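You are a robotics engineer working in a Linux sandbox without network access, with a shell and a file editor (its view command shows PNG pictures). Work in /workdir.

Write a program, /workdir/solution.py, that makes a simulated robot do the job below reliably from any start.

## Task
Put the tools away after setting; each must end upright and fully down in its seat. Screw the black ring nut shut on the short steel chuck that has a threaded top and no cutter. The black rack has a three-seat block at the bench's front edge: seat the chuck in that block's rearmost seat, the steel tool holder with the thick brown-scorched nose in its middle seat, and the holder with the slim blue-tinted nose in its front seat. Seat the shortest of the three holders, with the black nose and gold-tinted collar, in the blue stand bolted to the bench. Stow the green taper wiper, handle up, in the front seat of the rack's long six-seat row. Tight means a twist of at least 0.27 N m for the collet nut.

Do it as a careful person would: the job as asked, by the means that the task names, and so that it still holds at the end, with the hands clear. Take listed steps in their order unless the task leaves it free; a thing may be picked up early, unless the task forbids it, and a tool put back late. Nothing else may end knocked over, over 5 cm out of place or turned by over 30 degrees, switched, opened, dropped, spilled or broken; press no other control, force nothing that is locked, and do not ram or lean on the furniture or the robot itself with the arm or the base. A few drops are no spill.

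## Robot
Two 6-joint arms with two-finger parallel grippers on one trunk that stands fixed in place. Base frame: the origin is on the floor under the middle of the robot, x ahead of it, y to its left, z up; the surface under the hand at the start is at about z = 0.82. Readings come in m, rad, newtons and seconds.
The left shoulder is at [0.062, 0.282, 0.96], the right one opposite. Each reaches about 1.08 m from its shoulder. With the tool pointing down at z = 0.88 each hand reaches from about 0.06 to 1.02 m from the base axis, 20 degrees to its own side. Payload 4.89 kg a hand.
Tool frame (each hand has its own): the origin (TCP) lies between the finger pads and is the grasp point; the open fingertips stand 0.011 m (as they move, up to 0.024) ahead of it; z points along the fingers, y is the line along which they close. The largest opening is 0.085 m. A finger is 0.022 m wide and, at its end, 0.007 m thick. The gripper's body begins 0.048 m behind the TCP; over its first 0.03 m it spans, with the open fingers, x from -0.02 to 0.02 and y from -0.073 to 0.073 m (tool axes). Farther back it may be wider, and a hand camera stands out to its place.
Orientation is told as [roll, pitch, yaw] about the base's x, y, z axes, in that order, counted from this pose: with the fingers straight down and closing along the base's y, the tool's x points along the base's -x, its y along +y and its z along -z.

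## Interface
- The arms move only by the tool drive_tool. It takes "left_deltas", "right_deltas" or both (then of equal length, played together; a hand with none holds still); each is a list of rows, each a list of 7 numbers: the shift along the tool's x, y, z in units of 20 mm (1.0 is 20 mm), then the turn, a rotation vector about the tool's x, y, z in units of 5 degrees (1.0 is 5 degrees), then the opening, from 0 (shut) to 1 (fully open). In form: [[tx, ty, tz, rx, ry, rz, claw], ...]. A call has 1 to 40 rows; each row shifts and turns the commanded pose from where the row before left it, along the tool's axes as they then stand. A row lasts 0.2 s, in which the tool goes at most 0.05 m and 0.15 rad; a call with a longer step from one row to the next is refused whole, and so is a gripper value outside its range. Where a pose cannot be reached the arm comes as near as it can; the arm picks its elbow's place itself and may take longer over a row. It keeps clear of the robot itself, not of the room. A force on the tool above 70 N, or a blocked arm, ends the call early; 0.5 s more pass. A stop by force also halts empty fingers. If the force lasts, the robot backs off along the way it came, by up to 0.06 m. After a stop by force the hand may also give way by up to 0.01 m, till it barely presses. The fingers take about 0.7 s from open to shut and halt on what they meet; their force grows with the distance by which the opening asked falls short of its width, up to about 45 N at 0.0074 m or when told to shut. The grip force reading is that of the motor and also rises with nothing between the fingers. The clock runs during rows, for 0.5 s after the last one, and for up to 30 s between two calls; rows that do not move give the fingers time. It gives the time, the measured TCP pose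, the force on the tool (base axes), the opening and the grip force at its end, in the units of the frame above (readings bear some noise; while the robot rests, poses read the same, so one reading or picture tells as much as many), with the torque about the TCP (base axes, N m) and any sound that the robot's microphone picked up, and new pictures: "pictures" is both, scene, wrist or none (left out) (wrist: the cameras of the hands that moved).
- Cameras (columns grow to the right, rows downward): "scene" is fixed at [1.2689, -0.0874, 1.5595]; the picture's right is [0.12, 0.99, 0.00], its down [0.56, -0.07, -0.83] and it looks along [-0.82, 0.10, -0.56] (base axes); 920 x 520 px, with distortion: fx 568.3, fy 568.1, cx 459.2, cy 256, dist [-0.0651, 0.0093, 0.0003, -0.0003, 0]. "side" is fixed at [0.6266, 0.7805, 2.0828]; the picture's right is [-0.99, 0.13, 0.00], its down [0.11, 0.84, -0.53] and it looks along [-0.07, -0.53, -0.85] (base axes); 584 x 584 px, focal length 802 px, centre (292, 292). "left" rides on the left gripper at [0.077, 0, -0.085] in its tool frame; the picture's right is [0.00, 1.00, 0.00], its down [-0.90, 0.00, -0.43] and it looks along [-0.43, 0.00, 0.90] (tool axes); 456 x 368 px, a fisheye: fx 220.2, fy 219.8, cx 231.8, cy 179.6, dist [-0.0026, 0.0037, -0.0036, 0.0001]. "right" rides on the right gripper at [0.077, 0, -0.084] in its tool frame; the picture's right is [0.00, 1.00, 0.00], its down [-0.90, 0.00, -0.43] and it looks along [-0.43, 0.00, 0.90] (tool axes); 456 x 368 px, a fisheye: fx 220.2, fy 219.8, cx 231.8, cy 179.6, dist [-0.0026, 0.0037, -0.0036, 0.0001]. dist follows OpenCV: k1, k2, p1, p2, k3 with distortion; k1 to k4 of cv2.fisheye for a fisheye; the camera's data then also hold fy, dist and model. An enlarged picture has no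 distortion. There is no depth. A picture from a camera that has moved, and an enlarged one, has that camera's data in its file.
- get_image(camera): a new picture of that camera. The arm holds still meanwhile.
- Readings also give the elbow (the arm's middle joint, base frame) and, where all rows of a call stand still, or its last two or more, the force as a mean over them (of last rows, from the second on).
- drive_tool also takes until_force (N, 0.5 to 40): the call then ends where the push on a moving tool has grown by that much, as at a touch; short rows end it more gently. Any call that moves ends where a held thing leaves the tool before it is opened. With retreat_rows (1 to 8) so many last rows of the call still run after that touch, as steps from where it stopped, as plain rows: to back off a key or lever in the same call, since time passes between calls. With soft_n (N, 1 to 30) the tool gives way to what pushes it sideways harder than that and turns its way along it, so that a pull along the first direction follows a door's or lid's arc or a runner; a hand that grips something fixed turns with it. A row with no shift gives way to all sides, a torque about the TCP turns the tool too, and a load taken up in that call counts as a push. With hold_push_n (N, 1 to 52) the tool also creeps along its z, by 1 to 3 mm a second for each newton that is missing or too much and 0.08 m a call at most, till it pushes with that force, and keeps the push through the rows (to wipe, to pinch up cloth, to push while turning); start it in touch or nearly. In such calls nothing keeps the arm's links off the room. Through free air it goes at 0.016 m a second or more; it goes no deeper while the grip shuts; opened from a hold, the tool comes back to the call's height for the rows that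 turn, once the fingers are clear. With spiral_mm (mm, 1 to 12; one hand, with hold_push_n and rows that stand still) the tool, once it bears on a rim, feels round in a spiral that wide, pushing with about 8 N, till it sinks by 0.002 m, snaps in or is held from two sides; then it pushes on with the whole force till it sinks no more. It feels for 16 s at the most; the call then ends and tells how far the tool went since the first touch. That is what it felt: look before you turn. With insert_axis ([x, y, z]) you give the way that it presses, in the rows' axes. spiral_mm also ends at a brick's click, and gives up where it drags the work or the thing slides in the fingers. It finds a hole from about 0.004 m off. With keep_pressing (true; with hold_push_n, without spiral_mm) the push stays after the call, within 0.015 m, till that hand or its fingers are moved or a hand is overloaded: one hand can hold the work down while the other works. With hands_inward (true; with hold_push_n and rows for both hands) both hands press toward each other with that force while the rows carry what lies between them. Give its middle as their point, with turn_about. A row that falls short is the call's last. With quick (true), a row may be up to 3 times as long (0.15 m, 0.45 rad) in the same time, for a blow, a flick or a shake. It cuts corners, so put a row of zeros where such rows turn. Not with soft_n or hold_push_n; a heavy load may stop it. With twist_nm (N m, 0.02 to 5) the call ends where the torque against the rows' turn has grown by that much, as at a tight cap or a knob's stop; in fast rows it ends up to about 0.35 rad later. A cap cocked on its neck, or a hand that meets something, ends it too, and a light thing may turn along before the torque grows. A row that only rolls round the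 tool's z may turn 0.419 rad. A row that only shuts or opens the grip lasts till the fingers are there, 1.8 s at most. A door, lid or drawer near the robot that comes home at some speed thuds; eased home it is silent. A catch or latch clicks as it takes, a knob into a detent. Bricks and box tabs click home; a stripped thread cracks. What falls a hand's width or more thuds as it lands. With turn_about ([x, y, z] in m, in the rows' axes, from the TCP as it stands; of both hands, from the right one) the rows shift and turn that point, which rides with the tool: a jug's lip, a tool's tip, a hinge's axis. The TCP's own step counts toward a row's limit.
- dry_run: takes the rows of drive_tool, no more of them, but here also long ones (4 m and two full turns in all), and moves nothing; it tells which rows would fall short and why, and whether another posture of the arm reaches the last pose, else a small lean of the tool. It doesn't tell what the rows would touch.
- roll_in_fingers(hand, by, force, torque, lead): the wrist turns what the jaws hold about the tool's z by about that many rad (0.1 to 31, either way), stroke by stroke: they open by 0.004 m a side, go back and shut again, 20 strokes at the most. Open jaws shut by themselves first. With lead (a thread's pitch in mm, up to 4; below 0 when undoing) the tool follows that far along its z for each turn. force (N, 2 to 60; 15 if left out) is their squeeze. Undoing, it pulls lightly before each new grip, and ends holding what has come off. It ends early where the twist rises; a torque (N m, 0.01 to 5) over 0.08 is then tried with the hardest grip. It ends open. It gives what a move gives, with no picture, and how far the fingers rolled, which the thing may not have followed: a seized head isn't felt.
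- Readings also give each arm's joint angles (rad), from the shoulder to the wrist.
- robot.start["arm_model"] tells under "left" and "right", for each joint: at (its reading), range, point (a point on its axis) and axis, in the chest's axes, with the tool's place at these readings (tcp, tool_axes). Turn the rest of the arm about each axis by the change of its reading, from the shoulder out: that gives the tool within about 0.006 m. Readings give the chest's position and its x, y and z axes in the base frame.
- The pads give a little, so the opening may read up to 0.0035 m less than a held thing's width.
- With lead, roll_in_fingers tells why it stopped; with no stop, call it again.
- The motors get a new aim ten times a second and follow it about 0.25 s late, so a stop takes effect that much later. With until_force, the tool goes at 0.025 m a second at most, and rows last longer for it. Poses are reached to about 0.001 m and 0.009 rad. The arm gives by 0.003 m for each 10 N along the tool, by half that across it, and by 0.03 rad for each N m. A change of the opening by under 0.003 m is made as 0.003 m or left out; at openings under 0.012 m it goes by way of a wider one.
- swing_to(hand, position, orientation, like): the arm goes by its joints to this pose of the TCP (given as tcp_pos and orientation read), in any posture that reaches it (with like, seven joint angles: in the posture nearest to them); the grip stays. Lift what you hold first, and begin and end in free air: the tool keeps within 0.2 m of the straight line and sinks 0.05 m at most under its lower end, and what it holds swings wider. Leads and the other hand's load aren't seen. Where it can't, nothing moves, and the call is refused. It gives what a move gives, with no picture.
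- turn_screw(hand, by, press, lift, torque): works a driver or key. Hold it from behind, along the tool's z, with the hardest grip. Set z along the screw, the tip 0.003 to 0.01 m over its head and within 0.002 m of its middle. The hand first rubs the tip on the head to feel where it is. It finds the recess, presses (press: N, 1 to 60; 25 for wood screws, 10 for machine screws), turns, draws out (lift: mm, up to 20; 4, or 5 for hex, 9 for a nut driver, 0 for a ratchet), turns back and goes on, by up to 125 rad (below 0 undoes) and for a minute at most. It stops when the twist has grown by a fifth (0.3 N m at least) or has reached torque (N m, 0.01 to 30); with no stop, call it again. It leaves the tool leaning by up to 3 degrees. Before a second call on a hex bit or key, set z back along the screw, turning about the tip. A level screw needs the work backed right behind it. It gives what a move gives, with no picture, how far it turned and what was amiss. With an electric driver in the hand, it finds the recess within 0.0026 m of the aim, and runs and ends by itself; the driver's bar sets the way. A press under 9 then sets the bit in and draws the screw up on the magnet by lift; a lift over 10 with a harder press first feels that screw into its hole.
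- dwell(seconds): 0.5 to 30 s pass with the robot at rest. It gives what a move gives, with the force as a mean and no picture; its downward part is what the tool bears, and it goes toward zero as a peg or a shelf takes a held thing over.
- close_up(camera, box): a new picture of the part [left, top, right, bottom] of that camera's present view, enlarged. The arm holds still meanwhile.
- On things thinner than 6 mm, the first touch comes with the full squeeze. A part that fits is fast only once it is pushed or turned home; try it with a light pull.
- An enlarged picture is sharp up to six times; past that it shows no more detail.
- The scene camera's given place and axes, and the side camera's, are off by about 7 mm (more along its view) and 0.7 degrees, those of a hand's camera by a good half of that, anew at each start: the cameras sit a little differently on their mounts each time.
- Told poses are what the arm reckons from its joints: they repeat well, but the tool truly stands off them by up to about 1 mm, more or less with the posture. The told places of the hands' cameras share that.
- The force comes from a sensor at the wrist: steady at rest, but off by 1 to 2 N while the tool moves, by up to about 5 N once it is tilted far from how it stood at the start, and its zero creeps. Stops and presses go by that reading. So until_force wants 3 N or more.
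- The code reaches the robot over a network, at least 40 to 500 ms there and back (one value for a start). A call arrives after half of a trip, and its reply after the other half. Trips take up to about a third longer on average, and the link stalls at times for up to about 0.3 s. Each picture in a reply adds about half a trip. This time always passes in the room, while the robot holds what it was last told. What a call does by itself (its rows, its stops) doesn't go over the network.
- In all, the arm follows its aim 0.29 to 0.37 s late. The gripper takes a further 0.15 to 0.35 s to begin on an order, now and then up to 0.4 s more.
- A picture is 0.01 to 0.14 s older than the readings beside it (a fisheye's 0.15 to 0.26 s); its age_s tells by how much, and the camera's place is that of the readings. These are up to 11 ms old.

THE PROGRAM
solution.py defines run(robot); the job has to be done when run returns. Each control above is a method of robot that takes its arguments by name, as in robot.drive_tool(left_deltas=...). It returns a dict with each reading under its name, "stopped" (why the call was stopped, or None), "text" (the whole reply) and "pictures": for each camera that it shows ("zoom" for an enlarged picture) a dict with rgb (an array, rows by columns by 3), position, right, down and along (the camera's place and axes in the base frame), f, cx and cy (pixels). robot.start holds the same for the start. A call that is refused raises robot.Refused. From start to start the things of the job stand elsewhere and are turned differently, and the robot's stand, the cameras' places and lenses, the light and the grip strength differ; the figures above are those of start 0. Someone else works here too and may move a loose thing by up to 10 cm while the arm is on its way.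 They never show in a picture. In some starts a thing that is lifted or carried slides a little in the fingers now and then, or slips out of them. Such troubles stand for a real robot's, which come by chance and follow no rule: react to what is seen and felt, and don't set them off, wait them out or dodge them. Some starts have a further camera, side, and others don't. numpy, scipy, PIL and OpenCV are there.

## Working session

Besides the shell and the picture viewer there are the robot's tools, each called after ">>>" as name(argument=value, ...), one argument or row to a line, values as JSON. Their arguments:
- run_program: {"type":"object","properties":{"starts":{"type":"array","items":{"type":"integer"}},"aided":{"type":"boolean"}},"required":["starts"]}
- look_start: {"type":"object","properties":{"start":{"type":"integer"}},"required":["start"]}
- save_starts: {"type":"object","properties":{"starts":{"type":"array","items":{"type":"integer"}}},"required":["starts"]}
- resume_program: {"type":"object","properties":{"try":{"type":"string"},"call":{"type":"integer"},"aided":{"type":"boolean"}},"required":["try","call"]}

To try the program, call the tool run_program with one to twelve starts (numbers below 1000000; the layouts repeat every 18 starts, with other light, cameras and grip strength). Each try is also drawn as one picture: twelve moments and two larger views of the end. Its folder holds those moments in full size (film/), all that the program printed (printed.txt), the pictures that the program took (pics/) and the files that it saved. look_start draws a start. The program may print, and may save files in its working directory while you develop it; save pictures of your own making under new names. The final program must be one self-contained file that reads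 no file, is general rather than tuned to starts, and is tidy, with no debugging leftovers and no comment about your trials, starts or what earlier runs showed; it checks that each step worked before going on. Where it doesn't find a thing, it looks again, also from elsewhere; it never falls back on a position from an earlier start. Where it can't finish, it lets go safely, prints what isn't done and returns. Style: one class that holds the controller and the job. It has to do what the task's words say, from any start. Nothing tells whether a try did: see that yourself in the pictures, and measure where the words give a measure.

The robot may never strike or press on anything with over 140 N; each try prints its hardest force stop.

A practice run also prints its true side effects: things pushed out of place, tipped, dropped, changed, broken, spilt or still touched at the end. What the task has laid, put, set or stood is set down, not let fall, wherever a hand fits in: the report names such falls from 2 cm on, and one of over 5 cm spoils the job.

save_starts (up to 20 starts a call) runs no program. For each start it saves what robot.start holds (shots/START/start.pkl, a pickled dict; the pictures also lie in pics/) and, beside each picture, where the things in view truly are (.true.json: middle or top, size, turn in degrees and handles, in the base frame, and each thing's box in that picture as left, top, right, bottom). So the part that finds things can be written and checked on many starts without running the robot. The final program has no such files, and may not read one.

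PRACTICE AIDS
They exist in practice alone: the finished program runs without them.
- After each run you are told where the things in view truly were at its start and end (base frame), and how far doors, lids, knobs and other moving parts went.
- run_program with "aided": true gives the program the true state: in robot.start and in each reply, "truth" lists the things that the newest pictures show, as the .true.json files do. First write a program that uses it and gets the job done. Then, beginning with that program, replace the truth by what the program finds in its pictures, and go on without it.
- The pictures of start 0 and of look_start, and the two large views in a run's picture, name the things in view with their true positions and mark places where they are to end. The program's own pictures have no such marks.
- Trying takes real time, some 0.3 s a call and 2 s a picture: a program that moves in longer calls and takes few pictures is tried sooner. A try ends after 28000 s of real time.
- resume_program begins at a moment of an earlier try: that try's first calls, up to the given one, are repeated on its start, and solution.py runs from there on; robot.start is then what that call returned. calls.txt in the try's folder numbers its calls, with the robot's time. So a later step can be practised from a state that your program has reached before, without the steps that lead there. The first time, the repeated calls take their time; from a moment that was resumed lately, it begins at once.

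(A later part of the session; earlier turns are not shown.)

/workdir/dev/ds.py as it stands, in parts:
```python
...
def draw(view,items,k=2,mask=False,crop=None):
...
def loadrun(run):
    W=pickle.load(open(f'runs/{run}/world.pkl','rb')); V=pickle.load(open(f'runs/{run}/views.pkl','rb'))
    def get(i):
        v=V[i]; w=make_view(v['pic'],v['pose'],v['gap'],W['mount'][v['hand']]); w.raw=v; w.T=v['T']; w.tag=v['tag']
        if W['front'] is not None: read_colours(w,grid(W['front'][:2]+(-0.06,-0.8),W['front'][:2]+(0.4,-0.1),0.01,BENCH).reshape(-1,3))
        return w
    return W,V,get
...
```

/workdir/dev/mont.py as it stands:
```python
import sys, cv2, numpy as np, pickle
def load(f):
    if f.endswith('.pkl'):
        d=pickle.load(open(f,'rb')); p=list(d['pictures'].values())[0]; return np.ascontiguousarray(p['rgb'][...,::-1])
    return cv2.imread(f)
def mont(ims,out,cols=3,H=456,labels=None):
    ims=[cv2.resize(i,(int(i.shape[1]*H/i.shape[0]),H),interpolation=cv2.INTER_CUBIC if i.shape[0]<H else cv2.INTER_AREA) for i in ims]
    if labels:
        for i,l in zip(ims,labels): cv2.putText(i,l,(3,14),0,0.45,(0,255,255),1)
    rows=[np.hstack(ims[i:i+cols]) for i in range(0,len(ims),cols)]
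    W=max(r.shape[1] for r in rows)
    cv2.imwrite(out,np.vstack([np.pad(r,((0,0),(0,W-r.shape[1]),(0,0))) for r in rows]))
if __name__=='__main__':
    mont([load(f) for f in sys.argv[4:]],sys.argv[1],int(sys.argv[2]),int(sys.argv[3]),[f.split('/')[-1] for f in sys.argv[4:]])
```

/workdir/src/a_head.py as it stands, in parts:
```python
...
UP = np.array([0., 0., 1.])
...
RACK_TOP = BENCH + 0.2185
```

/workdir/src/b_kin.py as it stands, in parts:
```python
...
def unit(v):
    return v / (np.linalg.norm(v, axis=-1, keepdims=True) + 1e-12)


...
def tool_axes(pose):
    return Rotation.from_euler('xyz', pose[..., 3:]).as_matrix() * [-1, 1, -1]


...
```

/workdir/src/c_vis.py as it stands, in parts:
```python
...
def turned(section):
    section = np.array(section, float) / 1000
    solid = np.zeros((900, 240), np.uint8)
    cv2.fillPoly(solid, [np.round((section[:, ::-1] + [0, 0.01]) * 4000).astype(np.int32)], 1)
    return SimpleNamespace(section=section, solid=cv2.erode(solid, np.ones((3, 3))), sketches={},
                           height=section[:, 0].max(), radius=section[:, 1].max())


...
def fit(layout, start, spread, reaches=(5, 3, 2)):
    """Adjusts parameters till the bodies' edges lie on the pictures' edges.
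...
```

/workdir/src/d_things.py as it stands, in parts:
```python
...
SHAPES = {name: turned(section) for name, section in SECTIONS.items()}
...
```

>>> run_program(
  starts=[2,4,12,15,16,19,20,21,22,23,24,26],
  aided=true,
)

```text
start 2: the program ran to its end; ended at 462 s after 214 calls; force stops 0; side effects: none; picture: runs/016_start2/film.png
truly, at the start (base frame, m): collet chuck middle [0.82, 0.12, 0.882], turned -90.0 degrees; taper wiper middle [0.654, 0.13, 0.873], turned -13.0 degrees; rack seat 7 top [0.57, 0.455, 1.008], turned -90.0 degrees; rack seat 3 top [0.754, 0.317, 1.008], turned -90.0 degrees; tool holder middle [0.612, -0.263, 0.907], turned 101.0 degrees; rack seat 2 top [0.649, 0.311, 1.008], turned -90.0 degrees; tool holder middle [0.621, -0.135, 0.912], turned 101.0 degrees; rack seat 1 top [0.562, 0.303, 1.008], turned -90.0 degrees; tool holder middle [0.614, -0.022, 0.897], turned 133.0 degrees; assembly stand top [0.82, 0.12, 0.832], turned -90.0 degrees
truly, at the end (base frame, m): collet chuck middle [0.754, 0.316, 1.057], turned -118.0 degrees; taper wiper middle [0.57, 0.454, 1.064], turned -13.0 degrees; rack seat 7 top [0.57, 0.455, 1.008], turned -90.0 degrees; rack seat 3 top [0.754, 0.317, 1.008], turned -90.0 degrees; tool holder middle [0.649, 0.311, 1.095], turned -179.0 degrees; rack seat 2 top [0.649, 0.311, 1.008], turned -90.0 degrees; tool holder middle [0.562, 0.303, 1.1], turned 160.0 degrees; rack seat 1 top [0.562, 0.303, 1.008], turned -90.0 degrees; tool holder middle [0.82, 0.119, 0.91], turned 132.0 degrees; assembly stand top [0.82, 0.12, 0.832], turned -90.0 degrees
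T0.42

start 4: the program ran to its end; ended at 479 s after 240 calls; force stops 0; side effects: none; picture: runs/016_start4/film.png
truly, at the start (base frame, m): collet chuck middle [0.77, 0.07, 0.882], turned -90.0 degrees; taper wiper middle [0.537, 0.096, 0.873], turned -161.0 degrees; rack seat 7 top [0.52, 0.405, 1.008], turned -90.0 degrees; rack seat 3 top [0.704, 0.267, 1.008], turned -90.0 degrees; tool holder middle [0.57, -0.419, 0.907], turned -68.0 degrees; rack seat 2 top [0.599, 0.261, 1.008], turned -90.0 degrees; tool holder middle [0.559, -0.175, 0.912], turned -69.0 degrees; rack seat 1 top [0.512, 0.253, 1.008], turned -90.0 degrees; tool holder middle [0.562, -0.079, 0.897], turned 164.0 degrees; assembly stand top [0.77, 0.07, 0.832], turned -90.0 degrees
truly, at the end (base frame, m): collet chuck middle [0.703, 0.267, 1.057], turned -85.0 degrees; taper wiper middle [0.52, 0.405, 1.064], turned -144.0 degrees; rack seat 7 top [0.52, 0.405, 1.008], turned -90.0 degrees; rack seat 3 top [0.704, 0.267, 1.008], turned -90.0 degrees; tool holder middle [0.599, 0.261, 1.095], turned 20.0 degrees; rack seat 2 top [0.599, 0.261, 1.008], turned -90.0 degrees; tool holder middle [0.512, 0.253, 1.1], turned -10.0 degrees; rack seat 1 top [0.512, 0.253, 1.008], turned -90.0 degrees; tool holder middle [0.77, 0.07, 0.91], turned 163.0 degrees; assembly stand top [0.77, 0.07, 0.832], turned -90.0 degrees
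T0.40; #197 taper wiper has moved; wiper moved 0.07

start 12: the program ran to its end; ended at 499 s after 214 calls; force stops 0; side effects: none; picture: runs/016_start12/film.png
truly, at the start (base frame, m): collet chuck middle [0.72, 0.02, 0.882], turned -90.0 degrees; taper wiper middle [0.562, 0.041, 0.873], turned 104.0 degrees; rack seat 7 top [0.47, 0.355, 1.008], turned -90.0 degrees; rack seat 3 top [0.654, 0.217, 1.008], turned -90.0 degrees; tool holder middle [0.545, -0.413, 0.907], turned 136.0 degrees; rack seat 2 top [0.549, 0.211, 1.008], turned -90.0 degrees; tool holder middle [0.534, -0.239, 0.912], turned 174.0 degrees; rack seat 1 top [0.462, 0.203, 1.008], turned -90.0 degrees; tool holder middle [0.518, -0.129, 0.897], turned -83.0 degrees; assembly stand top [0.72, 0.02, 0.832], turned -90.0 degrees
truly, at the end (base frame, m): collet chuck middle [0.653, 0.217, 1.057], turned -88.0 degrees; taper wiper middle [0.47, 0.355, 1.064], turned 114.0 degrees; rack seat 7 top [0.47, 0.355, 1.008], turned -90.0 degrees; rack seat 3 top [0.654, 0.217, 1.008], turned -90.0 degrees; tool holder middle [0.549, 0.211, 1.095], turned -134.0 degrees; rack seat 2 top [0.549, 0.211, 1.008], turned -90.0 degrees; tool holder middle [0.462, 0.203, 1.1], turned -116.0 degrees; rack seat 1 top [0.462, 0.203, 1.008], turned -90.0 degrees; tool holder middle [0.719, 0.02, 0.91], turned -33.0 degrees; assembly stand top [0.72, 0.02, 0.832], turned -90.0 degrees
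truly, parts that move: bench scale tare button slides from 0 (shut) to 2 (open) mm: -0 at the start, -0 to -0 on the way, -0 at the end
T0.28; T0.45

start 15: the program ran to its end; ended at 469 s after 232 calls; force stops 0; side effects: none; picture: runs/016_start15/film.png
truly, at the start (base frame, m): collet chuck middle [0.72, 0.07, 0.882], turned -90.0 degrees; taper wiper middle [0.485, 0.068, 0.873], turned -127.0 degrees; rack seat 7 top [0.47, 0.405, 1.008], turned -90.0 degrees; rack seat 3 top [0.654, 0.267, 1.008], turned -90.0 degrees; tool holder middle [0.531, -0.422, 0.907], turned 161.0 degrees; rack seat 2 top [0.549, 0.261, 1.008], turned -90.0 degrees; tool holder middle [0.521, -0.184, 0.912], turned 120.0 degrees; rack seat 1 top [0.462, 0.253, 1.008], turned -90.0 degrees; tool holder middle [0.53, -0.06, 0.897], turned -87.0 degrees; assembly stand top [0.72, 0.07, 0.832], turned -90.0 degrees; tube cap middle [0.7, -0.27, 0.906], turned -90.0 degrees; collet nut middle [0.62, -0.15, 0.831], turned -90.0 degrees; 12 mm end mill middle [0.72, -0.149, 0.869], turned -50.0 degrees; end mill tube middle [0.7, -0.27, 0.866], turned -90.0 degrees; 12 mm end mill middle [0.72, -0.111, 0.869], turned -70.0 degrees
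truly, at the end (base frame, m): collet chuck middle [0.653, 0.267, 1.057], turned -110.0 degrees; taper wiper middle [0.47, 0.405, 1.064], turned -114.0 degrees; rack seat 7 top [0.47, 0.405, 1.008], turned -90.0 degrees; rack seat 3 top [0.654, 0.267, 1.008], turned -90.0 degrees; tool holder middle [0.549, 0.261, 1.095], turned -100.0 degrees; rack seat 2 top [0.549, 0.261, 1.008], turned -90.0 degrees; tool holder middle [0.462, 0.253, 1.1], turned -176.0 degrees; rack seat 1 top [0.462, 0.253, 1.008], turned -90.0 degrees; tool holder middle [0.719, 0.07, 0.91], turned -75.0 degrees; assembly stand top [0.72, 0.07, 0.832], turned -90.0 degrees
T0.50; #145 blue-nosed holder slid

start 16: the program ran to its end; ended at 592 s after 259 calls; force stops 0; side effects: none; picture: runs/016_start16/film.png
truly, at the start (base frame, m): collet chuck middle [0.77, 0.07, 0.882], turned -90.0 degrees; taper wiper middle [0.631, 0.092, 0.873], turned 47.0 degrees; rack seat 7 top [0.52, 0.405, 1.008], turned -90.0 degrees; rack seat 3 top [0.704, 0.267, 1.008], turned -90.0 degrees; tool holder middle [0.579, -0.354, 0.907], turned -122.0 degrees; rack seat 2 top [0.599, 0.261, 1.008], turned -90.0 degrees; tool holder middle [0.561, -0.153, 0.912], turned 13.0 degrees; rack seat 1 top [0.512, 0.253, 1.008], turned -90.0 degrees; tool holder middle [0.582, -0.048, 0.897], turned -152.0 degrees; assembly stand top [0.77, 0.07, 0.832], turned -90.0 degrees
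truly, at the end (base frame, m): collet chuck middle [0.704, 0.267, 1.057], turned 87.0 degrees; taper wiper middle [0.521, 0.405, 1.064], turned 47.0 degrees; rack seat 7 top [0.52, 0.405, 1.008], turned -90.0 degrees; rack seat 3 top [0.704, 0.267, 1.008], turned -90.0 degrees; tool holder middle [0.599, 0.261, 1.095], turned -52.0 degrees; rack seat 2 top [0.599, 0.261, 1.008], turned -90.0 degrees; tool holder middle [0.513, 0.254, 1.1], turned 73.0 degrees; rack seat 1 top [0.512, 0.253, 1.008], turned -90.0 degrees; tool holder middle [0.77, 0.07, 0.91], turned -153.0 degrees; assembly stand top [0.77, 0.07, 0.832], turned -90.0 degrees
T0.40; #100 chuck slipped; chuck@90

start 19: the program ran to its end; ended at 514 s after 234 calls; force stops 0; side effects: none; picture: runs/016_start19/film.png
truly, at the start (base frame, m): collet chuck middle [0.72, 0.02, 0.882], turned -90.0 degrees; taper wiper middle [0.615, 0.004, 0.873], turned 161.0 degrees; rack seat 7 top [0.47, 0.355, 1.008], turned -90.0 degrees; rack seat 3 top [0.654, 0.217, 1.008], turned -90.0 degrees; tool holder middle [0.523, -0.465, 0.907], turned 117.0 degrees; rack seat 2 top [0.549, 0.211, 1.008], turned -90.0 degrees; tool holder middle [0.506, -0.244, 0.912], turned -88.0 degrees; rack seat 1 top [0.462, 0.203, 1.008], turned -90.0 degrees; tool holder middle [0.495, -0.11, 0.897], turned -90.0 degrees; assembly stand top [0.72, 0.02, 0.832], turned -90.0 degrees
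truly, at the end (base frame, m): collet chuck middle [0.654, 0.216, 1.057], turned -88.0 degrees; taper wiper middle [0.47, 0.355, 1.064], turned 161.0 degrees; rack seat 7 top [0.47, 0.355, 1.008], turned -90.0 degrees; rack seat 3 top [0.654, 0.217, 1.008], turned -90.0 degrees; tool holder middle [0.549, 0.21, 1.095], turned -141.0 degrees; rack seat 2 top [0.549, 0.211, 1.008], turned -90.0 degrees; tool holder middle [0.462, 0.203, 1.1], turned -19.0 degrees; rack seat 1 top [0.462, 0.203, 1.008], turned -90.0 degrees; tool holder middle [0.719, 0.02, 0.91], turned -98.0 degrees; assembly stand top [0.72, 0.02, 0.832], turned -90.0 degrees
truly, parts that move: bench scale tare button slides from 0 (shut) to 2 (open) mm: -0 at the start, -0 to -0 on the way, -0 at the end
T0.34; T0.47; #189 taper wiper has moved; wiper moved 0.10

start 20: the program ran to its end; ended at 596 s after 254 calls; force stops 0; side effects: none; picture: runs/016_start20/film.png
truly, at the start (base frame, m): collet chuck middle [0.82, 0.12, 0.882], turned -90.0 degrees; taper wiper middle [0.654, 0.13, 0.873], turned -13.0 degrees; rack seat 7 top [0.57, 0.455, 1.008], turned -90.0 degrees; rack seat 3 top [0.754, 0.317, 1.008], turned -90.0 degrees; tool holder middle [0.612, -0.263, 0.907], turned 101.0 degrees; rack seat 2 top [0.649, 0.311, 1.008], turned -90.0 degrees; tool holder middle [0.621, -0.135, 0.912], turned 101.0 degrees; rack seat 1 top [0.562, 0.303, 1.008], turned -90.0 degrees; tool holder middle [0.614, -0.022, 0.897], turned 133.0 degrees; assembly stand top [0.82, 0.12, 0.832], turned -90.0 degrees
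truly, at the end (base frame, m): collet chuck middle [0.754, 0.317, 1.057], turned -96.0 degrees; taper wiper middle [0.57, 0.455, 1.064], turned -13.0 degrees; rack seat 7 top [0.57, 0.455, 1.008], turned -90.0 degrees; rack seat 3 top [0.754, 0.317, 1.008], turned -90.0 degrees; tool holder middle [0.649, 0.311, 1.095], turned -179.0 degrees; rack seat 2 top [0.649, 0.311, 1.008], turned -90.0 degrees; tool holder middle [0.562, 0.304, 1.1], turned 101.0 degrees; rack seat 1 top [0.562, 0.303, 1.008], turned -90.0 degrees; tool holder middle [0.819, 0.12, 0.91], turned 132.0 degrees; assembly stand top [0.82, 0.12, 0.832], turned -90.0 degrees
T0.37; T0.47; #190 black-nosed holder did not go down into its s

start 21: the program ran to its end; ended at 466 s after 209 calls; force stops 0; side effects: none; picture: runs/016_start21/film.png
truly, at the start (base frame, m): collet chuck middle [0.72, 0.12, 0.882], turned -90.0 degrees; taper wiper middle [0.576, 0.123, 0.873], turned 111.0 degrees; rack seat 7 top [0.47, 0.455, 1.008], turned -90.0 degrees; rack seat 3 top [0.654, 0.317, 1.008], turned -90.0 degrees; tool holder middle [0.509, -0.265, 0.907], turned 47.0 degrees; rack seat 2 top [0.549, 0.311, 1.008], turned -90.0 degrees; tool holder middle [0.526, -0.122, 0.912], turned -99.0 degrees; rack seat 1 top [0.462, 0.303, 1.008], turned -90.0 degrees; tool holder middle [0.535, 0.003, 0.897], turned -52.0 degrees; assembly stand top [0.72, 0.12, 0.832], turned -90.0 degrees; tube cap middle [0.7, -0.22, 0.906], turned -90.0 degrees; collet nut middle [0.62, -0.1, 0.831], turned -90.0 degrees; 12 mm end mill middle [0.72, -0.099, 0.869], turned -50.0 degrees; 12 mm end mill middle [0.72, -0.061, 0.869], turned -70.0 degrees; 12 mm end mill middle [0.72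, -0.023, 0.869], turned -90.0 degrees; end mill tube middle [0.7, -0.22, 0.866], turned -90.0 degrees
truly, at the end (base frame, m): collet chuck middle [0.654, 0.316, 1.057], turned -83.0 degrees; taper wiper middle [0.47, 0.454, 1.064], turned 131.0 degrees; rack seat 7 top [0.47, 0.455, 1.008], turned -90.0 degrees; rack seat 3 top [0.654, 0.317, 1.008], turned -90.0 degrees; tool holder middle [0.549, 0.312, 1.095], turned 126.0 degrees; rack seat 2 top [0.549, 0.311, 1.008], turned -90.0 degrees; tool holder middle [0.463, 0.304, 1.1], turned -39.0 degrees; rack seat 1 top [0.462, 0.303, 1.008], turned -90.0 degrees; tool holder middle [0.72, 0.119, 0.91], turned -52.0 degrees; assembly stand top [0.72, 0.12, 0.832], turned -90.0 degrees
T0.47

start 22: the program ran to its end; ended at 493 s after 211 calls; force stops 0; side effects: none; picture: runs/016_start22/film.png
truly, at the start (base frame, m): collet chuck middle [0.77, 0.07, 0.882], turned -90.0 degrees; taper wiper middle [0.537, 0.096, 0.873], turned -161.0 degrees; rack seat 7 top [0.52, 0.405, 1.008], turned -90.0 degrees; rack seat 3 top [0.704, 0.267, 1.008], turned -90.0 degrees; tool holder middle [0.57, -0.419, 0.907], turned -68.0 degrees; rack seat 2 top [0.599, 0.261, 1.008], turned -90.0 degrees; tool holder middle [0.559, -0.175, 0.912], turned -69.0 degrees; rack seat 1 top [0.512, 0.253, 1.008], turned -90.0 degrees; tool holder middle [0.562, -0.079, 0.897], turned 164.0 degrees; assembly stand top [0.77, 0.07, 0.832], turned -90.0 degrees; collet nut middle [0.67, -0.15, 0.831], turned -90.0 degrees; tube cap middle [0.75, -0.27, 0.906], turned -90.0 degrees
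truly, at the end (base frame, m): collet chuck middle [0.703, 0.267, 1.057], turned -90.0 degrees; taper wiper middle [0.52, 0.406, 1.064], turned -161.0 degrees; rack seat 7 top [0.52, 0.405, 1.008], turned -90.0 degrees; rack seat 3 top [0.704, 0.267, 1.008], turned -90.0 degrees; tool holder middle [0.6, 0.262, 1.095], turned 22.0 degrees; rack seat 2 top [0.599, 0.261, 1.008], turned -90.0 degrees; tool holder middle [0.513, 0.254, 1.1], turned -9.0 degrees; rack seat 1 top [0.512, 0.253, 1.008], turned -90.0 degrees; tool holder middle [0.77, 0.069, 0.91], turned 163.0 degrees; assembly stand top [0.77, 0.07, 0.832], turned -90.0 degrees
T0.47

start 23: the program ran to its end; ended at 501 s after 224 calls; force stops 0; side effects: none; picture: runs/016_start23/film.png
truly, at the start (base frame, m): collet chuck middle [0.77, 0.07, 0.882], turned -90.0 degrees; taper wiper middle [0.539, 0.07, 0.873], turned -6.0 degrees; rack seat 7 top [0.52, 0.405, 1.008], turned -90.0 degrees; rack seat 3 top [0.704, 0.267, 1.008], turned -90.0 degrees; tool holder middle [0.557, -0.393, 0.907], turned 169.0 degrees; rack seat 2 top [0.599, 0.261, 1.008], turned -90.0 degrees; tool holder middle [0.585, -0.175, 0.912], turned 12.0 degrees; rack seat 1 top [0.512, 0.253, 1.008], turned -90.0 degrees; tool holder middle [0.599, -0.079, 0.897], turned 177.0 degrees; assembly stand top [0.77, 0.07, 0.832], turned -90.0 degrees
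truly, at the end (base frame, m): collet chuck middle [0.704, 0.266, 1.057], turned -83.0 degrees; taper wiper middle [0.52, 0.405, 1.064], turned -5.0 degrees; rack seat 7 top [0.52, 0.405, 1.008], turned -90.0 degrees; rack seat 3 top [0.704, 0.267, 1.008], turned -90.0 degrees; tool holder middle [0.599, 0.261, 1.095], turned -101.0 degrees; rack seat 2 top [0.599, 0.261, 1.008], turned -90.0 degrees; tool holder middle [0.513, 0.254, 1.1], turned 73.0 degrees; rack seat 1 top [0.512, 0.253, 1.008], turned -90.0 degrees; tool holder middle [0.77, 0.071, 0.91], turned 179.0 degrees; assembly stand top [0.77, 0.07, 0.832], turned -90.0 degrees
T0.37; T0.53

start 24: the program ran to its end; ended at 606 s after 282 calls; force stops 0; side effects: holder on the floor; picture: runs/016_start24/film.png
truly, at the start (base frame, m): collet chuck middle [0.77, 0.07, 0.882], turned -90.0 degrees; taper wiper middle [0.545, 0.037, 0.873], turned 70.0 degrees; rack seat 7 top [0.52, 0.405, 1.008], turned -90.0 degrees; rack seat 3 top [0.704, 0.267, 1.008], turned -90.0 degrees; tool holder middle [0.563, -0.372, 0.907], turned -168.0 degrees; rack seat 2 top [0.599, 0.261, 1.008], turned -90.0 degrees; tool holder middle [0.582, -0.167, 0.912], turned -20.0 degrees; rack seat 1 top [0.512, 0.253, 1.008], turned -90.0 degrees; tool holder middle [0.556, -0.067, 0.897], turned 99.0 degrees; assembly stand top [0.77, 0.07, 0.832], turned -90.0 degrees
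truly, at the end (base frame, m): collet chuck middle [0.704, 0.266, 1.057], turned -87.0 degrees; taper wiper middle [0.52, 0.405, 1.064], turned 67.0 degrees; rack seat 7 top [0.52, 0.405, 1.008], turned -90.0 degrees; rack seat 3 top [0.704, 0.267, 1.008], turned -90.0 degrees; tool holder middle [0.6, 0.261, 1.095], turned -76.0 degrees; rack seat 2 top [0.599, 0.261, 1.008], turned -90.0 degrees; tool holder middle [0.512, 0.253, 1.1], turned 40.0 degrees; rack seat 1 top [0.512, 0.253, 1.008], turned -90.0 degrees; tool holder middle [0.273, -0.027, 0.042], turned 91.0 degrees; assembly stand top [0.77, 0.07, 0.832], turned -90.0 degrees
Not done: seating the black-nosed holder (the black-nosed holder was not found).
T0.50; #179 black-nosed holder slipped; #198 black-nosed holder slipped; LOST black [0.273, -0.027, 0.042]; #247 black-nosed holder was not found; #282 UNDONE seating black-nosed holder black-nosed holder was not found

start 26: the program ran to its end; ended at 466 s after 225 calls; force stops 0; side effects: none; picture: runs/016_start26/film.png
truly, at the start (base frame, m): collet chuck middle [0.77, 0.07, 0.882], turned -90.0 degrees; taper wiper middle [0.505, 0.082, 0.873], turned -140.0 degrees; rack seat 7 top [0.52, 0.405, 1.008], turned -90.0 degrees; rack seat 3 top [0.704, 0.267, 1.008], turned -90.0 degrees; tool holder middle [0.582, -0.286, 0.907], turned 110.0 degrees; rack seat 2 top [0.599, 0.261, 1.008], turned -90.0 degrees; tool holder middle [0.57, -0.17, 0.912], turned -176.0 degrees; rack seat 1 top [0.512, 0.253, 1.008], turned -90.0 degrees; tool holder middle [0.576, -0.076, 0.897], turned -10.0 degrees; assembly stand top [0.77, 0.07, 0.832], turned -90.0 degrees
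truly, at the end (base frame, m): collet chuck middle [0.703, 0.267, 1.057], turned -91.0 degrees; taper wiper middle [0.52, 0.405, 1.064], turned -120.0 degrees; rack seat 7 top [0.52, 0.405, 1.008], turned -90.0 degrees; rack seat 3 top [0.704, 0.267, 1.008], turned -90.0 degrees; tool holder middle [0.6, 0.261, 1.095], turned 169.0 degrees; rack seat 2 top [0.599, 0.261, 1.008], turned -90.0 degrees; tool holder middle [0.512, 0.254, 1.1], turned -117.0 degrees; rack seat 1 top [0.512, 0.253, 1.008], turned -90.0 degrees; tool holder middle [0.771, 0.07, 0.91], turned -10.0 degrees; assembly stand top [0.77, 0.07, 0.832], turned -90.0 degrees
T0.39; T0.47
```

```bash
cd /workdir && awk '/located black/{f=1} f' runs/016_start24/log.txt | head -62 | grep -v "look [0-9]" | cut -c1-200; echo; awk '/located black/{f=1} f' runs/016_start20/log.txt | head -66 | tail -52| grep -v "look [0-9]" | cut -c1-170
```

```text
#169 located black [ 0.556 -0.066  0.82 ] [0. 0. 1.] 0.42 err [-0.2  1.2 -0. ] tilt 0.0 true 0
   #170 t364 r 1  [0.4773, 0.0008, 1.0781] [ -0.5 -35.2 -39.3] F [-1.1, 1.7, 0.5] T [-0.12, -0.09, -0.07] gap 0.0569 0.0 
   #171 t368 r 16  [0.5079, -0.1217, 0.9775] [  0.3 -45.3  49.4] F [-0.6, 0.4, 0.1] T [0.04, -0.08, -0.02] gap 0.0569 0.1 
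#172 recheck black [0.9 1.3 0. ] err [ 0.7  2.4 -0. ] tilt 0.0 true 0
   #173 t370 r 5  [0.5345, -0.0914, 0.9381] [ -0.4 -44.8  50.5] F [-1.1, -0.4, 0.4] T [0.09, -0.12, -0.01] gap 0.0569 0.0 
#174 recheck black [-0.8 -0.1  0. ] err [-0.1  2.4 -0. ] tilt 0.0 true 0
   #175 t373 r 12 {'until_force': 7} [0.5535, -0.0668, 0.9071] [  0.3 -44.8  50. ] F [-1.3, -0.6, 0.1] T [0.13, -0.14, -0.01] gap 0.0569 0.2 
   #176 t375 r 1  [0.5541, -0.0669, 0.9107] [ -0.6 -45.4  50.8] F [-1.1, -0.7, 8.7] T [-0.05, -0.46, 0.0] gap 0.034 37.9 
   #177 t377 r 6  [0.5535, -0.0663, 0.9269] [  0.6 -44.9  49.9] F [-1.3, -0.1, -10.0] T [0.09, -0.18, -0.06] gap 0.034 37.4 
#178 held black shift [-1.2  1.2 -0.1] turn 0.9 err [-0.4  2.1  1.1] tilt 1.4 true 2
   #179 t380 r 5  [0.5541, -0.0656, 0.982] [  0.4 -45.1  50. ] F [-1.1, -0.1, -0.3] T [0.14, -0.17, -0.03] gap 0.0124 37.9 stopped in row 5 (right hand): the held thing left the tool; the commanded po
#179 MISHAP the black-nosed holder slipped in the fingers
#181 held black shift [50.4 -0.8 50.3] turn 0.8 err [-0.9  1.5  1. ] tilt 0.6 true 0
   #182 t383 r 1  [0.554, -0.066, 0.9831] [  0.5 -45.2  49.9] F [-0.7, -0.4, -0.4] T [0.16, -0.12, 0.01] gap 0.0499 0.0 
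   #183 t385 r 8  [0.5081, -0.1205, 1.0535] [  0.5 -45.2  49.9] F [-1.0, 0.2, -0.3] T [0.09, -0.14, -0.05] gap 0.0499 0.0 
   #184 t388 r 8  [0.5289, -0.11, 1.1008] [ -0.1 -19.6  60.8] F [-0.3, -0.2, -0.3] T [0.06, -0.07, 0.01] gap 0.0499 0.0 
   #186 t392 r 15  [0.4534, -0.0371, 1.0796] [  0.5 -35.1 -14.3] F [-1.2, 1.5, 0.5] T [-0.09, -0.1, -0.11] gap 0.0499 0.1 
#187 located black [ 0.556 -0.063  0.82 ] [0. 0. 1.] 0.43 err [ 0.1  1.3 -0. ] tilt 0.0 true 0
   #188 t394 r 1  [0.4534, -0.0371, 1.0797] [  0.5 -35.1 -14.3] F [-1.7, 1.2, 0.5] T [-0.06, -0.15, -0.08] gap 0.0569 0.0 
   #189 t397 r 13  [0.5082, -0.1192, 0.978] [ -0.2 -44.9  50.3] F [-1.2, 0.2, -0.3] T [0.08, -0.16, -0.05] gap 0.0569 0.1 
#190 recheck black [0.1 1.4 0. ] err [ 0.2  2.7 -0. ] tilt 0.0 true 0
   #191 t399 r 5  [0.5337, -0.0884, 0.9383] [ -0.2 -44.8  50.2] F [-1.0, -0.5, 0.4] T [0.08, -0.1, 0.01] gap 0.0569 0.0 
#192 recheck black [0.2 0.1 0. ] err [ 0.4  2.8 -0. ] tilt 0.0 true 0
   #193 t402 r 12 {'until_force': 7} [0.555, -0.0625, 0.9068] [  0.3 -45.3  49.5] F [-1.1, -0.3, 0.3] T [0.08, -0.12, -0.02] gap 0.0569 0.1 
   #194 t404 r 1  [0.5549, -0.062, 0.9093] [ -0.3 -45.5  50.2] F [0.1, 2.3, 6.0] T [0.03, -0.42, 0.0] gap 0.0336 37.3 
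   #195 t406 r 6  [0.5555, -0.0626, 0.9265] [  0.6 -45.   49.5] F [-0.6, -0.1, -9.7] T [0.1, -0.08, -0.01] gap 0.0336 37.4 
#196 held black shift [ 0.3  1.3 -1.3] turn 0.6 err [-0.6  1.9  0.8] tilt 0.8 true 1
   #197 t408 r 5  [0.5551, -0.063, 0.9876] [  0.6 -45.   49.5] F [-1.3, -0.1, -9.8] T [0.09, -0.16, -0.05] gap 0.0336 37.1 
   #198 t410 r 15  [0.6014, -0.0349, 0.9884] [  0.5 -45.   49.7] F [-1.1, -0.1, 0.3] T [0.08, -0.12, -0.04] gap 0.0 29.9 stopped in row 4 (right hand): the held thing left the tool; the commanded pose
#198 MISHAP the black-nosed holder slipped in the fingers
   #200 t413 r 1  [0.6015, -0.0348, 0.9884] [  0.4 -45.1  49.6] F [-1.0, -0.4, -0.2] T [0.12, -0.15, -0.02] gap 0.0499 0.0 
   #201 t415 r 8  [0.5731, -0.0813, 1.0528] [  0.  -19.9  60.7] F [-0.3, 0.1, 0.1] T [0.0, -0.04, 0.0] gap 0.0499 0.0 
   #203 t419 r 15  [0.498, -0.007, 1.0322] [ -0.1 -35.  -14.3] F [-1.3, 1.5, 0.8] T [-0.11, -0.08, -0.11] gap 0.0499 0.0 
   #205 t423 r 1  [0.4981, -0.0071, 1.0322] [ -0.1 -35.  -14.3] F [-1.2, 1.6, 0.5] T [-0.13, -0.11, -0.11] gap 0.0852 0.0 
   #206 t426 r 10  [0.6121, 0.0237, 1.2089] [ 0.1  0.2 -0.1] F [-0.3, 0.2, -0.1] T [-0.01, -0.06, 0.0] gap 0.0852 0.0 
   #208 t428 r 8  [0.6528, -0.1751, 1.21] [ 0.  -0.2 -0.1] F [-0.1, 0.5, 0.4] T [-0.07, -0.03, 0.0] gap 0.0852 0.2 
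   #210 t431 r 9  [0.633, -0.4051, 1.21] [ 0.  -0.2 -0.1] F [0.1, 0.6, 0.0] T [-0.08, 0.01, -0.01] gap 0.0852 0.0 
   #212 t433 r 8  [0.4417, -0.3268, 1.2103] [ -0.1 -19.9   0.2] F [-0.8, 0.5, 0.5] T [-0.03, -0.08, -0.02] gap 0.0852 0.0 
   #214 t436 r 11  [0.4424, -0.0259, 1.2098] [ -0.1 -19.8   0.2] F [-0.5, 0.8, 0.4] T [-0.07, -0.06, -0.04] gap 0.0852 0.1 
   #216 t451 r 8  [0.5463, -0.0427, 1.0532] [  0.1 -20.3  10.3] F [-0.8, 0.8, 0.5] T [-0.08, -0.09, -0.04] gap 0.0852 0.0 
   #218 t455 r 15  [0.5923, -0.1382, 1.0317] [  0.  -35.3  85.6] F [-0.2, -0.5, -0.9] T [0.17, -0.06, 0.04] gap 0.0852 0.1 
   #220 t459 r 1  [0.5923, -0.1382, 1.0318] [  0.  -35.3  85.6] F [0.1, -0.6, -0.3] T [0.15, -0.01, 0.07] gap 0.0852 0.1 
   #221 t463 r 16  [0.7133, -0.4441, 1.2109] [ -0.5 -19.8   0.4] F [-0.8, 1.1, 0.1] T [-0.12, -0.1, -0.05] gap 0.0852 0.0 

   #166 t410 r 15  [0.8195, 0.1181, 0.9895] [ -0.6 -44.7  50.7] F [0.2, 1.4, -9.0] T [-0.22, 0.13, -0.07] gap 0.0343 24.4 
#167 held black shift [0.7 0.6 0. ] turn 0.5 err [ 1.  -0.8  0.2] tilt 0.5 true 1
   #168 t412 r 5  [0.8181, 0.1169, 0.9646] [ -1.1 -45.1  51. ] F [0.2, 1.4, -9.0] T [-0.23, 0.13, -0.06] gap 0.0343 24.7 
   #169 t414 r 15 {'until_force': 14} [0.8176, 0.1172, 0.9549] [ -1.4 -45.6  51.3] F [0.8, 3.3, -5.7] T [-0.16, 0.08, -0.11] gap 0.0343 24.6 stopped in row 7 (right hand)
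#170 held black shift [ 1.2 -0.  -2.6] turn 1.1 err [-0.2 -1.8  1.6] tilt 0.6 true 2
   #171 t417 r 5  [0.8177, 0.1175, 0.9771] [ -1.2 -45.3  51.2] F [-0.1, 1.4, -9.5] T [-0.17, 0.07, -0.09] gap 0.0343 25.0 
#172 held black shift [0.1 0.2 0.8] turn 0.1 err [ 0.  -1.   0.2] tilt 1.0 true 1
   #173 t420 r 4  [0.817, 0.1168, 0.9652] [ -1.1 -46.   51.1] F [0.0, 1.6, -8.9] T [-0.23, 0.11, -0.1] gap 0.0343 25.2 
   #174 t421 r 2  [0.8165, 0.1171, 0.9636] [ -1.5 -46.3  51.4] F [-0.1, 1.8, -9.1] T [-0.26, 0.11, -0.12] gap 0.0343 25.2 
   #175 t423 r 15 {'until_force': 14} [0.8165, 0.1174, 0.9549] [ -1.3 -46.7  51.3] F [1.0, 2.7, -5.0] T [-0.15, 0.13, -0.13] gap 0.0343 24.5 stopped in row 6 (right hand)
#176 held black shift [ 0.9  0.3 -2.5] turn 1.1 err [-0.5 -2.6  1. ] tilt 0.7 true 2
   #177 t426 r 5  [0.8164, 0.1169, 0.977] [ -1.5 -46.6  51.4] F [-0.2, 2.0, -9.5] T [-0.22, 0.06, -0.14] gap 0.0343 25.2 
#178 held black shift [0.2 0.3 0.9] turn 0.7 err [ 0.1 -1.8  0.4] tilt 1.5 true 2
   #179 t428 r 4  [0.8147, 0.1151, 0.9643] [ -1.9 -47.9  51.5] F [0.1, 1.7, -9.3] T [-0.22, 0.11, -0.1] gap 0.0343 25.0 
   #180 t430 r 2  [0.8143, 0.1137, 0.9636] [ -1.2 -48.1  51.1] F [-0.1, 2.0, -9.0] T [-0.28, 0.11, -0.14] gap 0.0343 25.0 
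   #181 t431 r 2  [0.815, 0.1142, 0.9643] [ -2.2 -48.1  51.8] F [-0.3, 2.2, -9.4] T [-0.26, 0.06, -0.17] gap 0.0343 25.4 
   #182 t433 r 15 {'until_force': 14} [0.8145, 0.1141, 0.9551] [ -2.2 -48.6  51.9] F [1.5, 2.4, -5.0] T [-0.21, 0.13, -0.11] gap 0.0343 24.3 stopped in row 6 (right hand)
#183 held black shift [ 0.6  0.2 -0.6] turn 0.8 err [ 0.8 -1.2  0.5] tilt 0.3 true 1
   #184 t436 r 5  [0.8144, 0.1143, 0.9778] [ -2.1 -48.3  51.8] F [-0.4, 1.5, -9.1] T [-0.21, 0.09, -0.13] gap 0.0343 25.1 
#185 held black shift [ 0.6 -0.3 -0.3] turn 0.4 err [ 0.8 -1.3  1. ] tilt 1.0 true 1
   #186 t439 r 4  [0.8194, 0.1194, 0.9646] [ -2.  -48.9  51.7] F [-0.1, 1.8, -9.2] T [-0.24, 0.1, -0.11] gap 0.0343 24.5 
   #187 t440 r 2  [0.8189, 0.1195, 0.9639] [ -1.8 -49.5  51.6] F [-0.4, 1.9, -8.9] T [-0.27, 0.11, -0.14] gap 0.0343 24.8 
   #188 t442 r 15 {'until_force': 14} [0.8188, 0.1195, 0.9551] [ -1.7 -49.7  51.5] F [-0.8, 1.5, -4.4] T [-0.15, 0.23, -0.11] gap 0.0343 25.2 stopped in row 6 (right hand
#189 held black shift [-0.7  0.2  0.8] turn 0.8 err [ 1.3 -1.8  0.3] tilt 1.2 true 1
   #190 t445 r 5  [0.8194, 0.1197, 0.9778] [ -2.  -49.8  51.7] F [-0.3, 2.1, -9.9] T [-0.22, 0.04, -0.18] gap 0.0343 24.8 
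#190 MISHAP the black-nosed holder did not go down into its seat
#192 held black shift [ 0.1  0.3 -0.4] turn 0.1 err [ 0.1 -1.2  0.6] tilt 1.2 true 1
   #193 t449 r 3  [0.8191, 0.1195, 0.9981] [ -2.  -49.8  51.7] F [-0.2, 1.8, -9.4] T [-0.23, 0.1, -0.14] gap 0.0343 24.9 
   #194 t453 r 13  [0.67, -0.0148, 0.9462] [ -1.9 -48.3  51.8] F [-0.2, 1.8, -8.9] T [-0.26, 0.12, -0.13] gap 0.0343 24.6 
   #195 t456 r 18 {'until_force': 14} [0.6703, -0.0152, 0.9103] [ -1.8 -48.6  51.8] F [0.3, 1.9, -6.6] T [-0.22, 0.1, -0.13] gap 0.0343 24.8 stopped in row 13 (right hand
   #196 t458 r 1  [0.6703, -0.0152, 0.9103] [ -2.3 -48.3  52.2] F [-0.2, 2.2, 0.8] T [-0.27, 0.09, -0.15] gap 0.0587 0.1 
   #197 t461 r 8  [0.6213, -0.072, 0.9765] [ -2.3 -48.3  52.2] F [0.2, 1.7, 0.3] T [-0.19, 0.09, -0.08] gap 0.0587 0.0 
   #198 t463 r 8  [0.6446, -0.06, 1.1002] [  0.3 -20.2  58.4] F [0.0, 0.6, 0.6] T [-0.12, 0.02, -0.01] gap 0.0587 0.1 
   #200 t468 r 15  [0.5729, 0.0166, 1.079] [  0.1 -35.  -16.3] F [0.6, 2.1, -0.3] T [-0.22, 0.05, -0.18] gap 0.0587 0.0 
#201 located black [ 0.673 -0.015  0.82 ] [0. 0. 1.] 0.44 err [ 0.1 -1.9 -0. ] tilt 0.0 true 0
   #202 t470 r 1  [0.5728, 0.0165, 1.0791] [  0.1 -34.9 -16.3] F [0.5, 2.0, -0.2] T [-0.2, 0.04, -0.16] gap 0.0587 0.1 
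   #203 t474 r 13  [0.6255, -0.0723, 0.9786] [ -0.3 -44.9  50. ] F [0.1, 1.9, 0.5] T [-0.22, 0.1, -0.09] gap 0.0587 0.0 
#204 recheck black [ 1.1  1.2 -0. ] err [ 1.2 -0.6 -0. ] tilt 0.0 true 0
   #205 t477 r 5  [0.6513, -0.04, 0.9385] [ -0.4 -44.9  50. ] F [-0.2, 1.3, 1.0] T [-0.21, 0.09, -0.08] gap 0.0587 0.1 
```

```bash
cd /workdir && cat > tmp/b9.py <<'E'
exec(open('dev/ds.py').read())
W,V,get=loadrun('016_start20')
print(W['seats']['black'],W['mount'])
ims=[]
for i,v in enumerate(V):
    if v['tag'].startswith('look_at_held') and 166<v['n']<190:
        w=get(i); h=v['held2']; ax=tool_axes(v['pose']); foot=v['pose'][:3]+ax@h['foot']; axis=ax@h['axis']; rim=W['seats']['black']
        x,m,vis=fit(lambda x:[(w,SHAPES['stand'],x,UP)],rim,[0.002,0.002,0.0005])
        print(v['n'],'foot',np.round(foot,4),'aim',np.round(x,4),'%.2f'%(m[0]/vis[0]),v['T']['black']['centre'],v['T']['black']['tilt'])
        if len(ims)<4: ims.append(cv2.resize(draw(w,[(SHAPES['black'],foot,axis),(SHAPES['stand'],x,UP)],3)[0:800,330:1060],None,fx=0.52,fy=0.52,interpolation=cv2.INTER_AREA))
cv2.imwrite('tmp/o.png',np.hstack(ims))
E
python tmp/b9.py
```

```text
[0.822 0.118 0.864] {'left': array([ 0.002,  0.001, -0.004, -0.002,  0.008, -0.004]), 'right': array([-0.002, -0.001, -0.008, -0.003, -0.   , -0.009])}
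167 foot [0.821 0.119 0.899] aim [0.82  0.118 0.864] 0.30 [0.821, 0.12, 0.976] 1
170 foot [0.819 0.117 0.866] aim [0.822 0.12  0.864] 0.32 [0.82, 0.119, 0.941] 2
172 foot [0.819 0.117 0.887] aim [0.819 0.118 0.864] 0.29 [0.82, 0.119, 0.964] 1
176 foot [0.818 0.117 0.866] aim [0.821 0.12  0.864] 0.34 [0.819, 0.12, 0.942] 2
178 foot [0.818 0.117 0.887] aim [0.819 0.118 0.864] 0.28 [0.819, 0.12, 0.964] 2
183 foot [0.818 0.115 0.866] aim [0.821 0.12  0.864] 0.32 [0.817, 0.117, 0.942] 1
185 foot [0.817 0.115 0.888] aim [0.821 0.119 0.864] 0.28 [0.817, 0.117, 0.964] 1
189 foot [0.823 0.123 0.865] aim [0.821 0.119 0.864] 0.28 [0.821, 0.123, 0.942] 1
```

View /workdir/tmp/o.png

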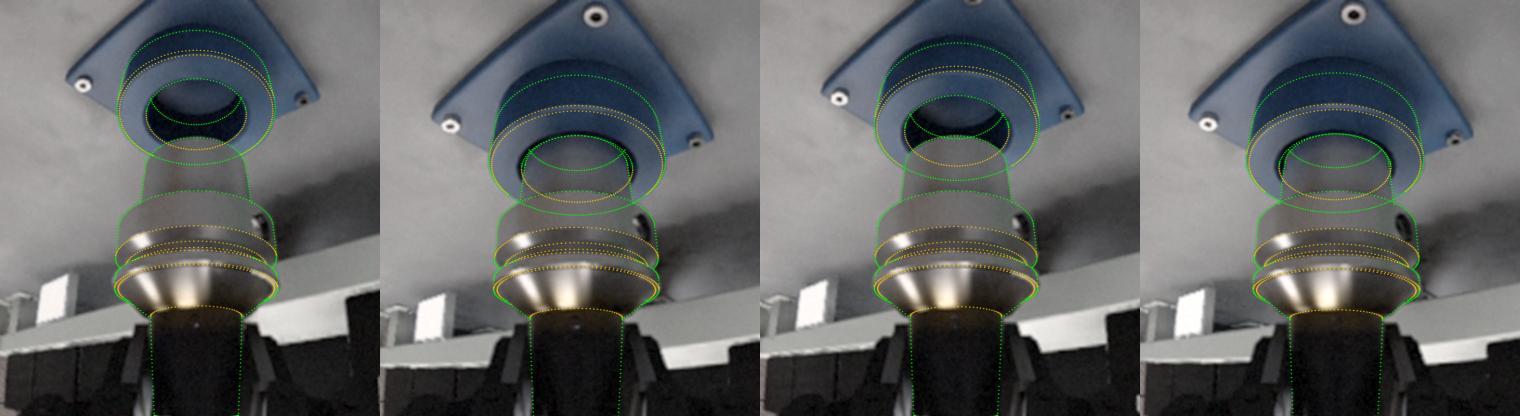

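```bash
cd /workdir && cat > tmp/b10.py <<'E'
exec(open('dev/ds.py').read())
cases=[]
for run in sorted(glob.glob('runs/016_*')):
    run=run.split('/')[1]; W,V,get=loadrun(run)
    for i,v in enumerate(V):
        if v['tag'].startswith('look_at_held') and v['held']['name']=='black' and np.linalg.norm((v['pose'][:3]-W['seats']['black'])[:2])<0.02:
            cases.append((run,get(i),W['seats']['black'],np.r_[v['T']['stand']['top'][:2],0.864],v)); break
def test(sec,show=False):
    sh=turned(sec); sc=[];er=[]
    for run,w,rim,true,v in cases:
        x,m,vis=fit(lambda x:[(w,sh,x,UP)],rim,[0.002,0.002,0.0005])
        h=v['held2']; ax=tool_axes(v['pose']); mid=v['pose'][:3]+ax@(h['foot']+0.077*h['axis'])
        e=(x-true)-(mid-v['T']['black']['centre']); f=unit(ax[:,2]*[1,1,0]); er.append([e@f,e@np.cross(UP,f)]); sc.append(m[0])
    er=np.array(er)*1000
    print(sec,'%.1f'%np.mean(sc),er.mean(0),er.std(0))
test([(-21, 25.4), (-21, 40.5), (-1.5, 40.5), (0, 39), (0, 25.4)])
for d in (26,29,31,33):
    test([(-d, 25.4), (-d, 40.5), (-1.5, 40.5), (0, 39), (0, 25.4)])
for r in (25.4,26,26.6):
  for ro in (39.5,40.2):
    test([(-0.6, r), (-0.6, ro), (0, ro), (0, r)])
E
python tmp/b10.py
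```

```text
[(-21, 25.4), (-21, 40.5), (-1.5, 40.5), (0, 39), (0, 25.4)] 85.6 [-1.363 -0.027] [0.779 0.369]
[(-26, 25.4), (-26, 40.5), (-1.5, 40.5), (0, 39), (0, 25.4)] 91.2 [-1.674  0.066] [0.824 0.374]
[(-29, 25.4), (-29, 40.5), (-1.5, 40.5), (0, 39), (0, 25.4)] 108.4 [-1.242  0.078] [0.777 0.418]
[(-31, 25.4), (-31, 40.5), (-1.5, 40.5), (0, 39), (0, 25.4)] 117.0 [-0.597  0.064] [0.817 0.399]
[(-33, 25.4), (-33, 40.5), (-1.5, 40.5), (0, 39), (0, 25.4)] 125.9 [ 0.686 -0.015] [0.788 0.367]
[(-0.6, 25.4), (-0.6, 39.5), (0, 39.5), (0, 25.4)] 89.3 [-0.775 -0.211] [0.793 0.389]
[(-0.6, 25.4), (-0.6, 40.2), (0, 40.2), (0, 25.4)] 83.5 [-0.276 -0.357] [0.799 0.348]
[(-0.6, 26), (-0.6, 39.5), (0, 39.5), (0, 26)] 94.7 [-0.583 -0.049] [0.757 0.751]
[(-0.6, 26), (-0.6, 40.2), (0, 40.2), (0, 26)] 86.6 [-0.194 -0.184] [0.819 0.841]
[(-0.6, 26.6), (-0.6, 39.5), (0, 39.5), (0, 26.6)] 99.3 [-0.426  0.001] [0.737 0.557]
[(-0.6, 26.6), (-0.6, 40.2), (0, 40.2), (0, 26.6)] 92.1 [ 0.081 -0.127] [0.784 0.517]
```

```bash
cd /workdir && python - <<'E'
s=open('tmp/b10.py').read()
s=s[:s.index("test([(-21")]+'''
for d in (32,33,34,36):
  for ri,ro in ((26,39.8),(26.6,39.8),(27.2,39.8),(26.6,39.2)):
    test([(-d, ri), (-d, ro), (0, ro), (0, ri)])
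print()
cases=[]
for run in sorted(glob.glob('runs/016_*')):
    run=run.split('/')[1]; W,V,get=loadrun(run); done=set()
    for i,v in enumerate(V):
        if v['tag'].startswith('look_at_held'):
            n=v['held']['name']
            if n in('blue','brown','chuck','wiper') and n not in done and np.linalg.norm((v['pose'][:3]-W['seats'][n])[:2])<0.02:
                done.add(n); k='rack seat %d'%dict(blue=1,brown=2,chuck=3,wiper=7)[n]
                cases.append((n,get(i),W['seats'][n],np.r_[v['T'][k]['top'][:2],RACK_TOP],v))
for name in ('blue','brown','chuck','wiper'):
    er=[];raw=[]
    for n,w,rim,true,v in cases:
        if n!=name: continue
        x,m,vis=fit(lambda x:[(w,SHAPES['seat'],x,UP)],rim,[0.002,0.002,0.0005])
        h=v['held2']; ax=tool_axes(v['pose']); mid=v['pose'][:3]+ax@(h['foot']+(0.049 if n=='chuck' else SHAPES[n].height/2)*h['axis'])
        f=unit(np.cross(UP,ax[:,1])*[1,1,0]); 
        for o,a in ((er,x),(raw,rim)):
            e=(a-true)-(mid-v['T'][n]['centre']); o.append([e@f,e@np.cross(UP,f)])
    er=np.array(er)*1000; raw=np.array(raw)*1000; print(name,len(er),er.mean(0),er.std(0),'raw',raw.mean(0),raw.std(0))
'''
open('tmp/b11.py','w').write(s)
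E
python tmp/b11.py
```

```text
[(-32, 26), (-32, 39.8), (0, 39.8), (0, 26)] 125.5 [-0.725 -0.027] [0.793 0.37 ]
[(-32, 26.6), (-32, 39.8), (0, 39.8), (0, 26.6)] 126.8 [-0.59  -0.011] [0.776 0.357]
[(-32, 27.2), (-32, 39.8), (0, 39.8), (0, 27.2)] 116.5 [-0.366 -0.004] [0.757 0.357]
[(-32, 26.6), (-32, 39.2), (0, 39.2), (0, 26.6)] 117.5 [-1.115 -0.07 ] [0.752 0.322]
[(-33, 26), (-33, 39.8), (0, 39.8), (0, 26)] 118.4 [-0.448 -0.034] [0.79  0.389]
[(-33, 26.6), (-33, 39.8), (0, 39.8), (0, 26.6)] 131.8 [-0.345 -0.001] [0.779 0.37 ]
[(-33, 27.2), (-33, 39.8), (0, 39.8), (0, 27.2)] 126.9 [-0.139  0.014] [0.767 0.36 ]
[(-33, 26.6), (-33, 39.2), (0, 39.2), (0, 26.6)] 125.8 [-0.877 -0.046] [0.757 0.337]
[(-34, 26), (-34, 39.8), (0, 39.8), (0, 26)] 105.2 [-0.138 -0.05 ] [0.804 0.413]
[(-34, 26.6), (-34, 39.8), (0, 39.8), (0, 26.6)] 126.5 [-0.097 -0.011] [0.786 0.387]
[(-34, 27.2), (-34, 39.8), (0, 39.8), (0, 27.2)] 132.9 [0.11 0.02] [0.774 0.36 ]
[(-34, 26.6), (-34, 39.2), (0, 39.2), (0, 26.6)] 123.7 [-0.602 -0.042] [0.781 0.349]
[(-36, 26), (-36, 39.8), (0, 39.8), (0, 26)] 84.5 [ 0.706 -0.226] [0.931 0.431]
[(-36, 26.6), (-36, 39.8), (0, 39.8), (0, 26.6)] 97.6 [ 0.491 -0.083] [0.832 0.42 ]
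[(-36, 27.2), (-36, 39.8), (0, 39.8), (0, 27.2)] 119.6 [ 0.678 -0.003] [0.808 0.373]
[(-36, 26.6), (-36, 39.2), (0, 39.2), (0, 26.6)] 101.3 [ 0.032 -0.076] [0.85  0.378]

blue 12 [-0.61 -0.19] [0.522 0.25 ] raw [-0.714  0.412] [0.684 0.226]
brown 12 [-0.249 -0.059] [0.479 0.366] raw [-0.171  0.752] [0.688 0.419]
chuck 12 [0.126 0.301] [0.542 0.225] raw [0.1   0.284] [0.679 0.655]
wiper 12 [0.185 0.096] [0.377 0.35 ] raw [-0.094  0.208] [0.561 0.46 ]
```

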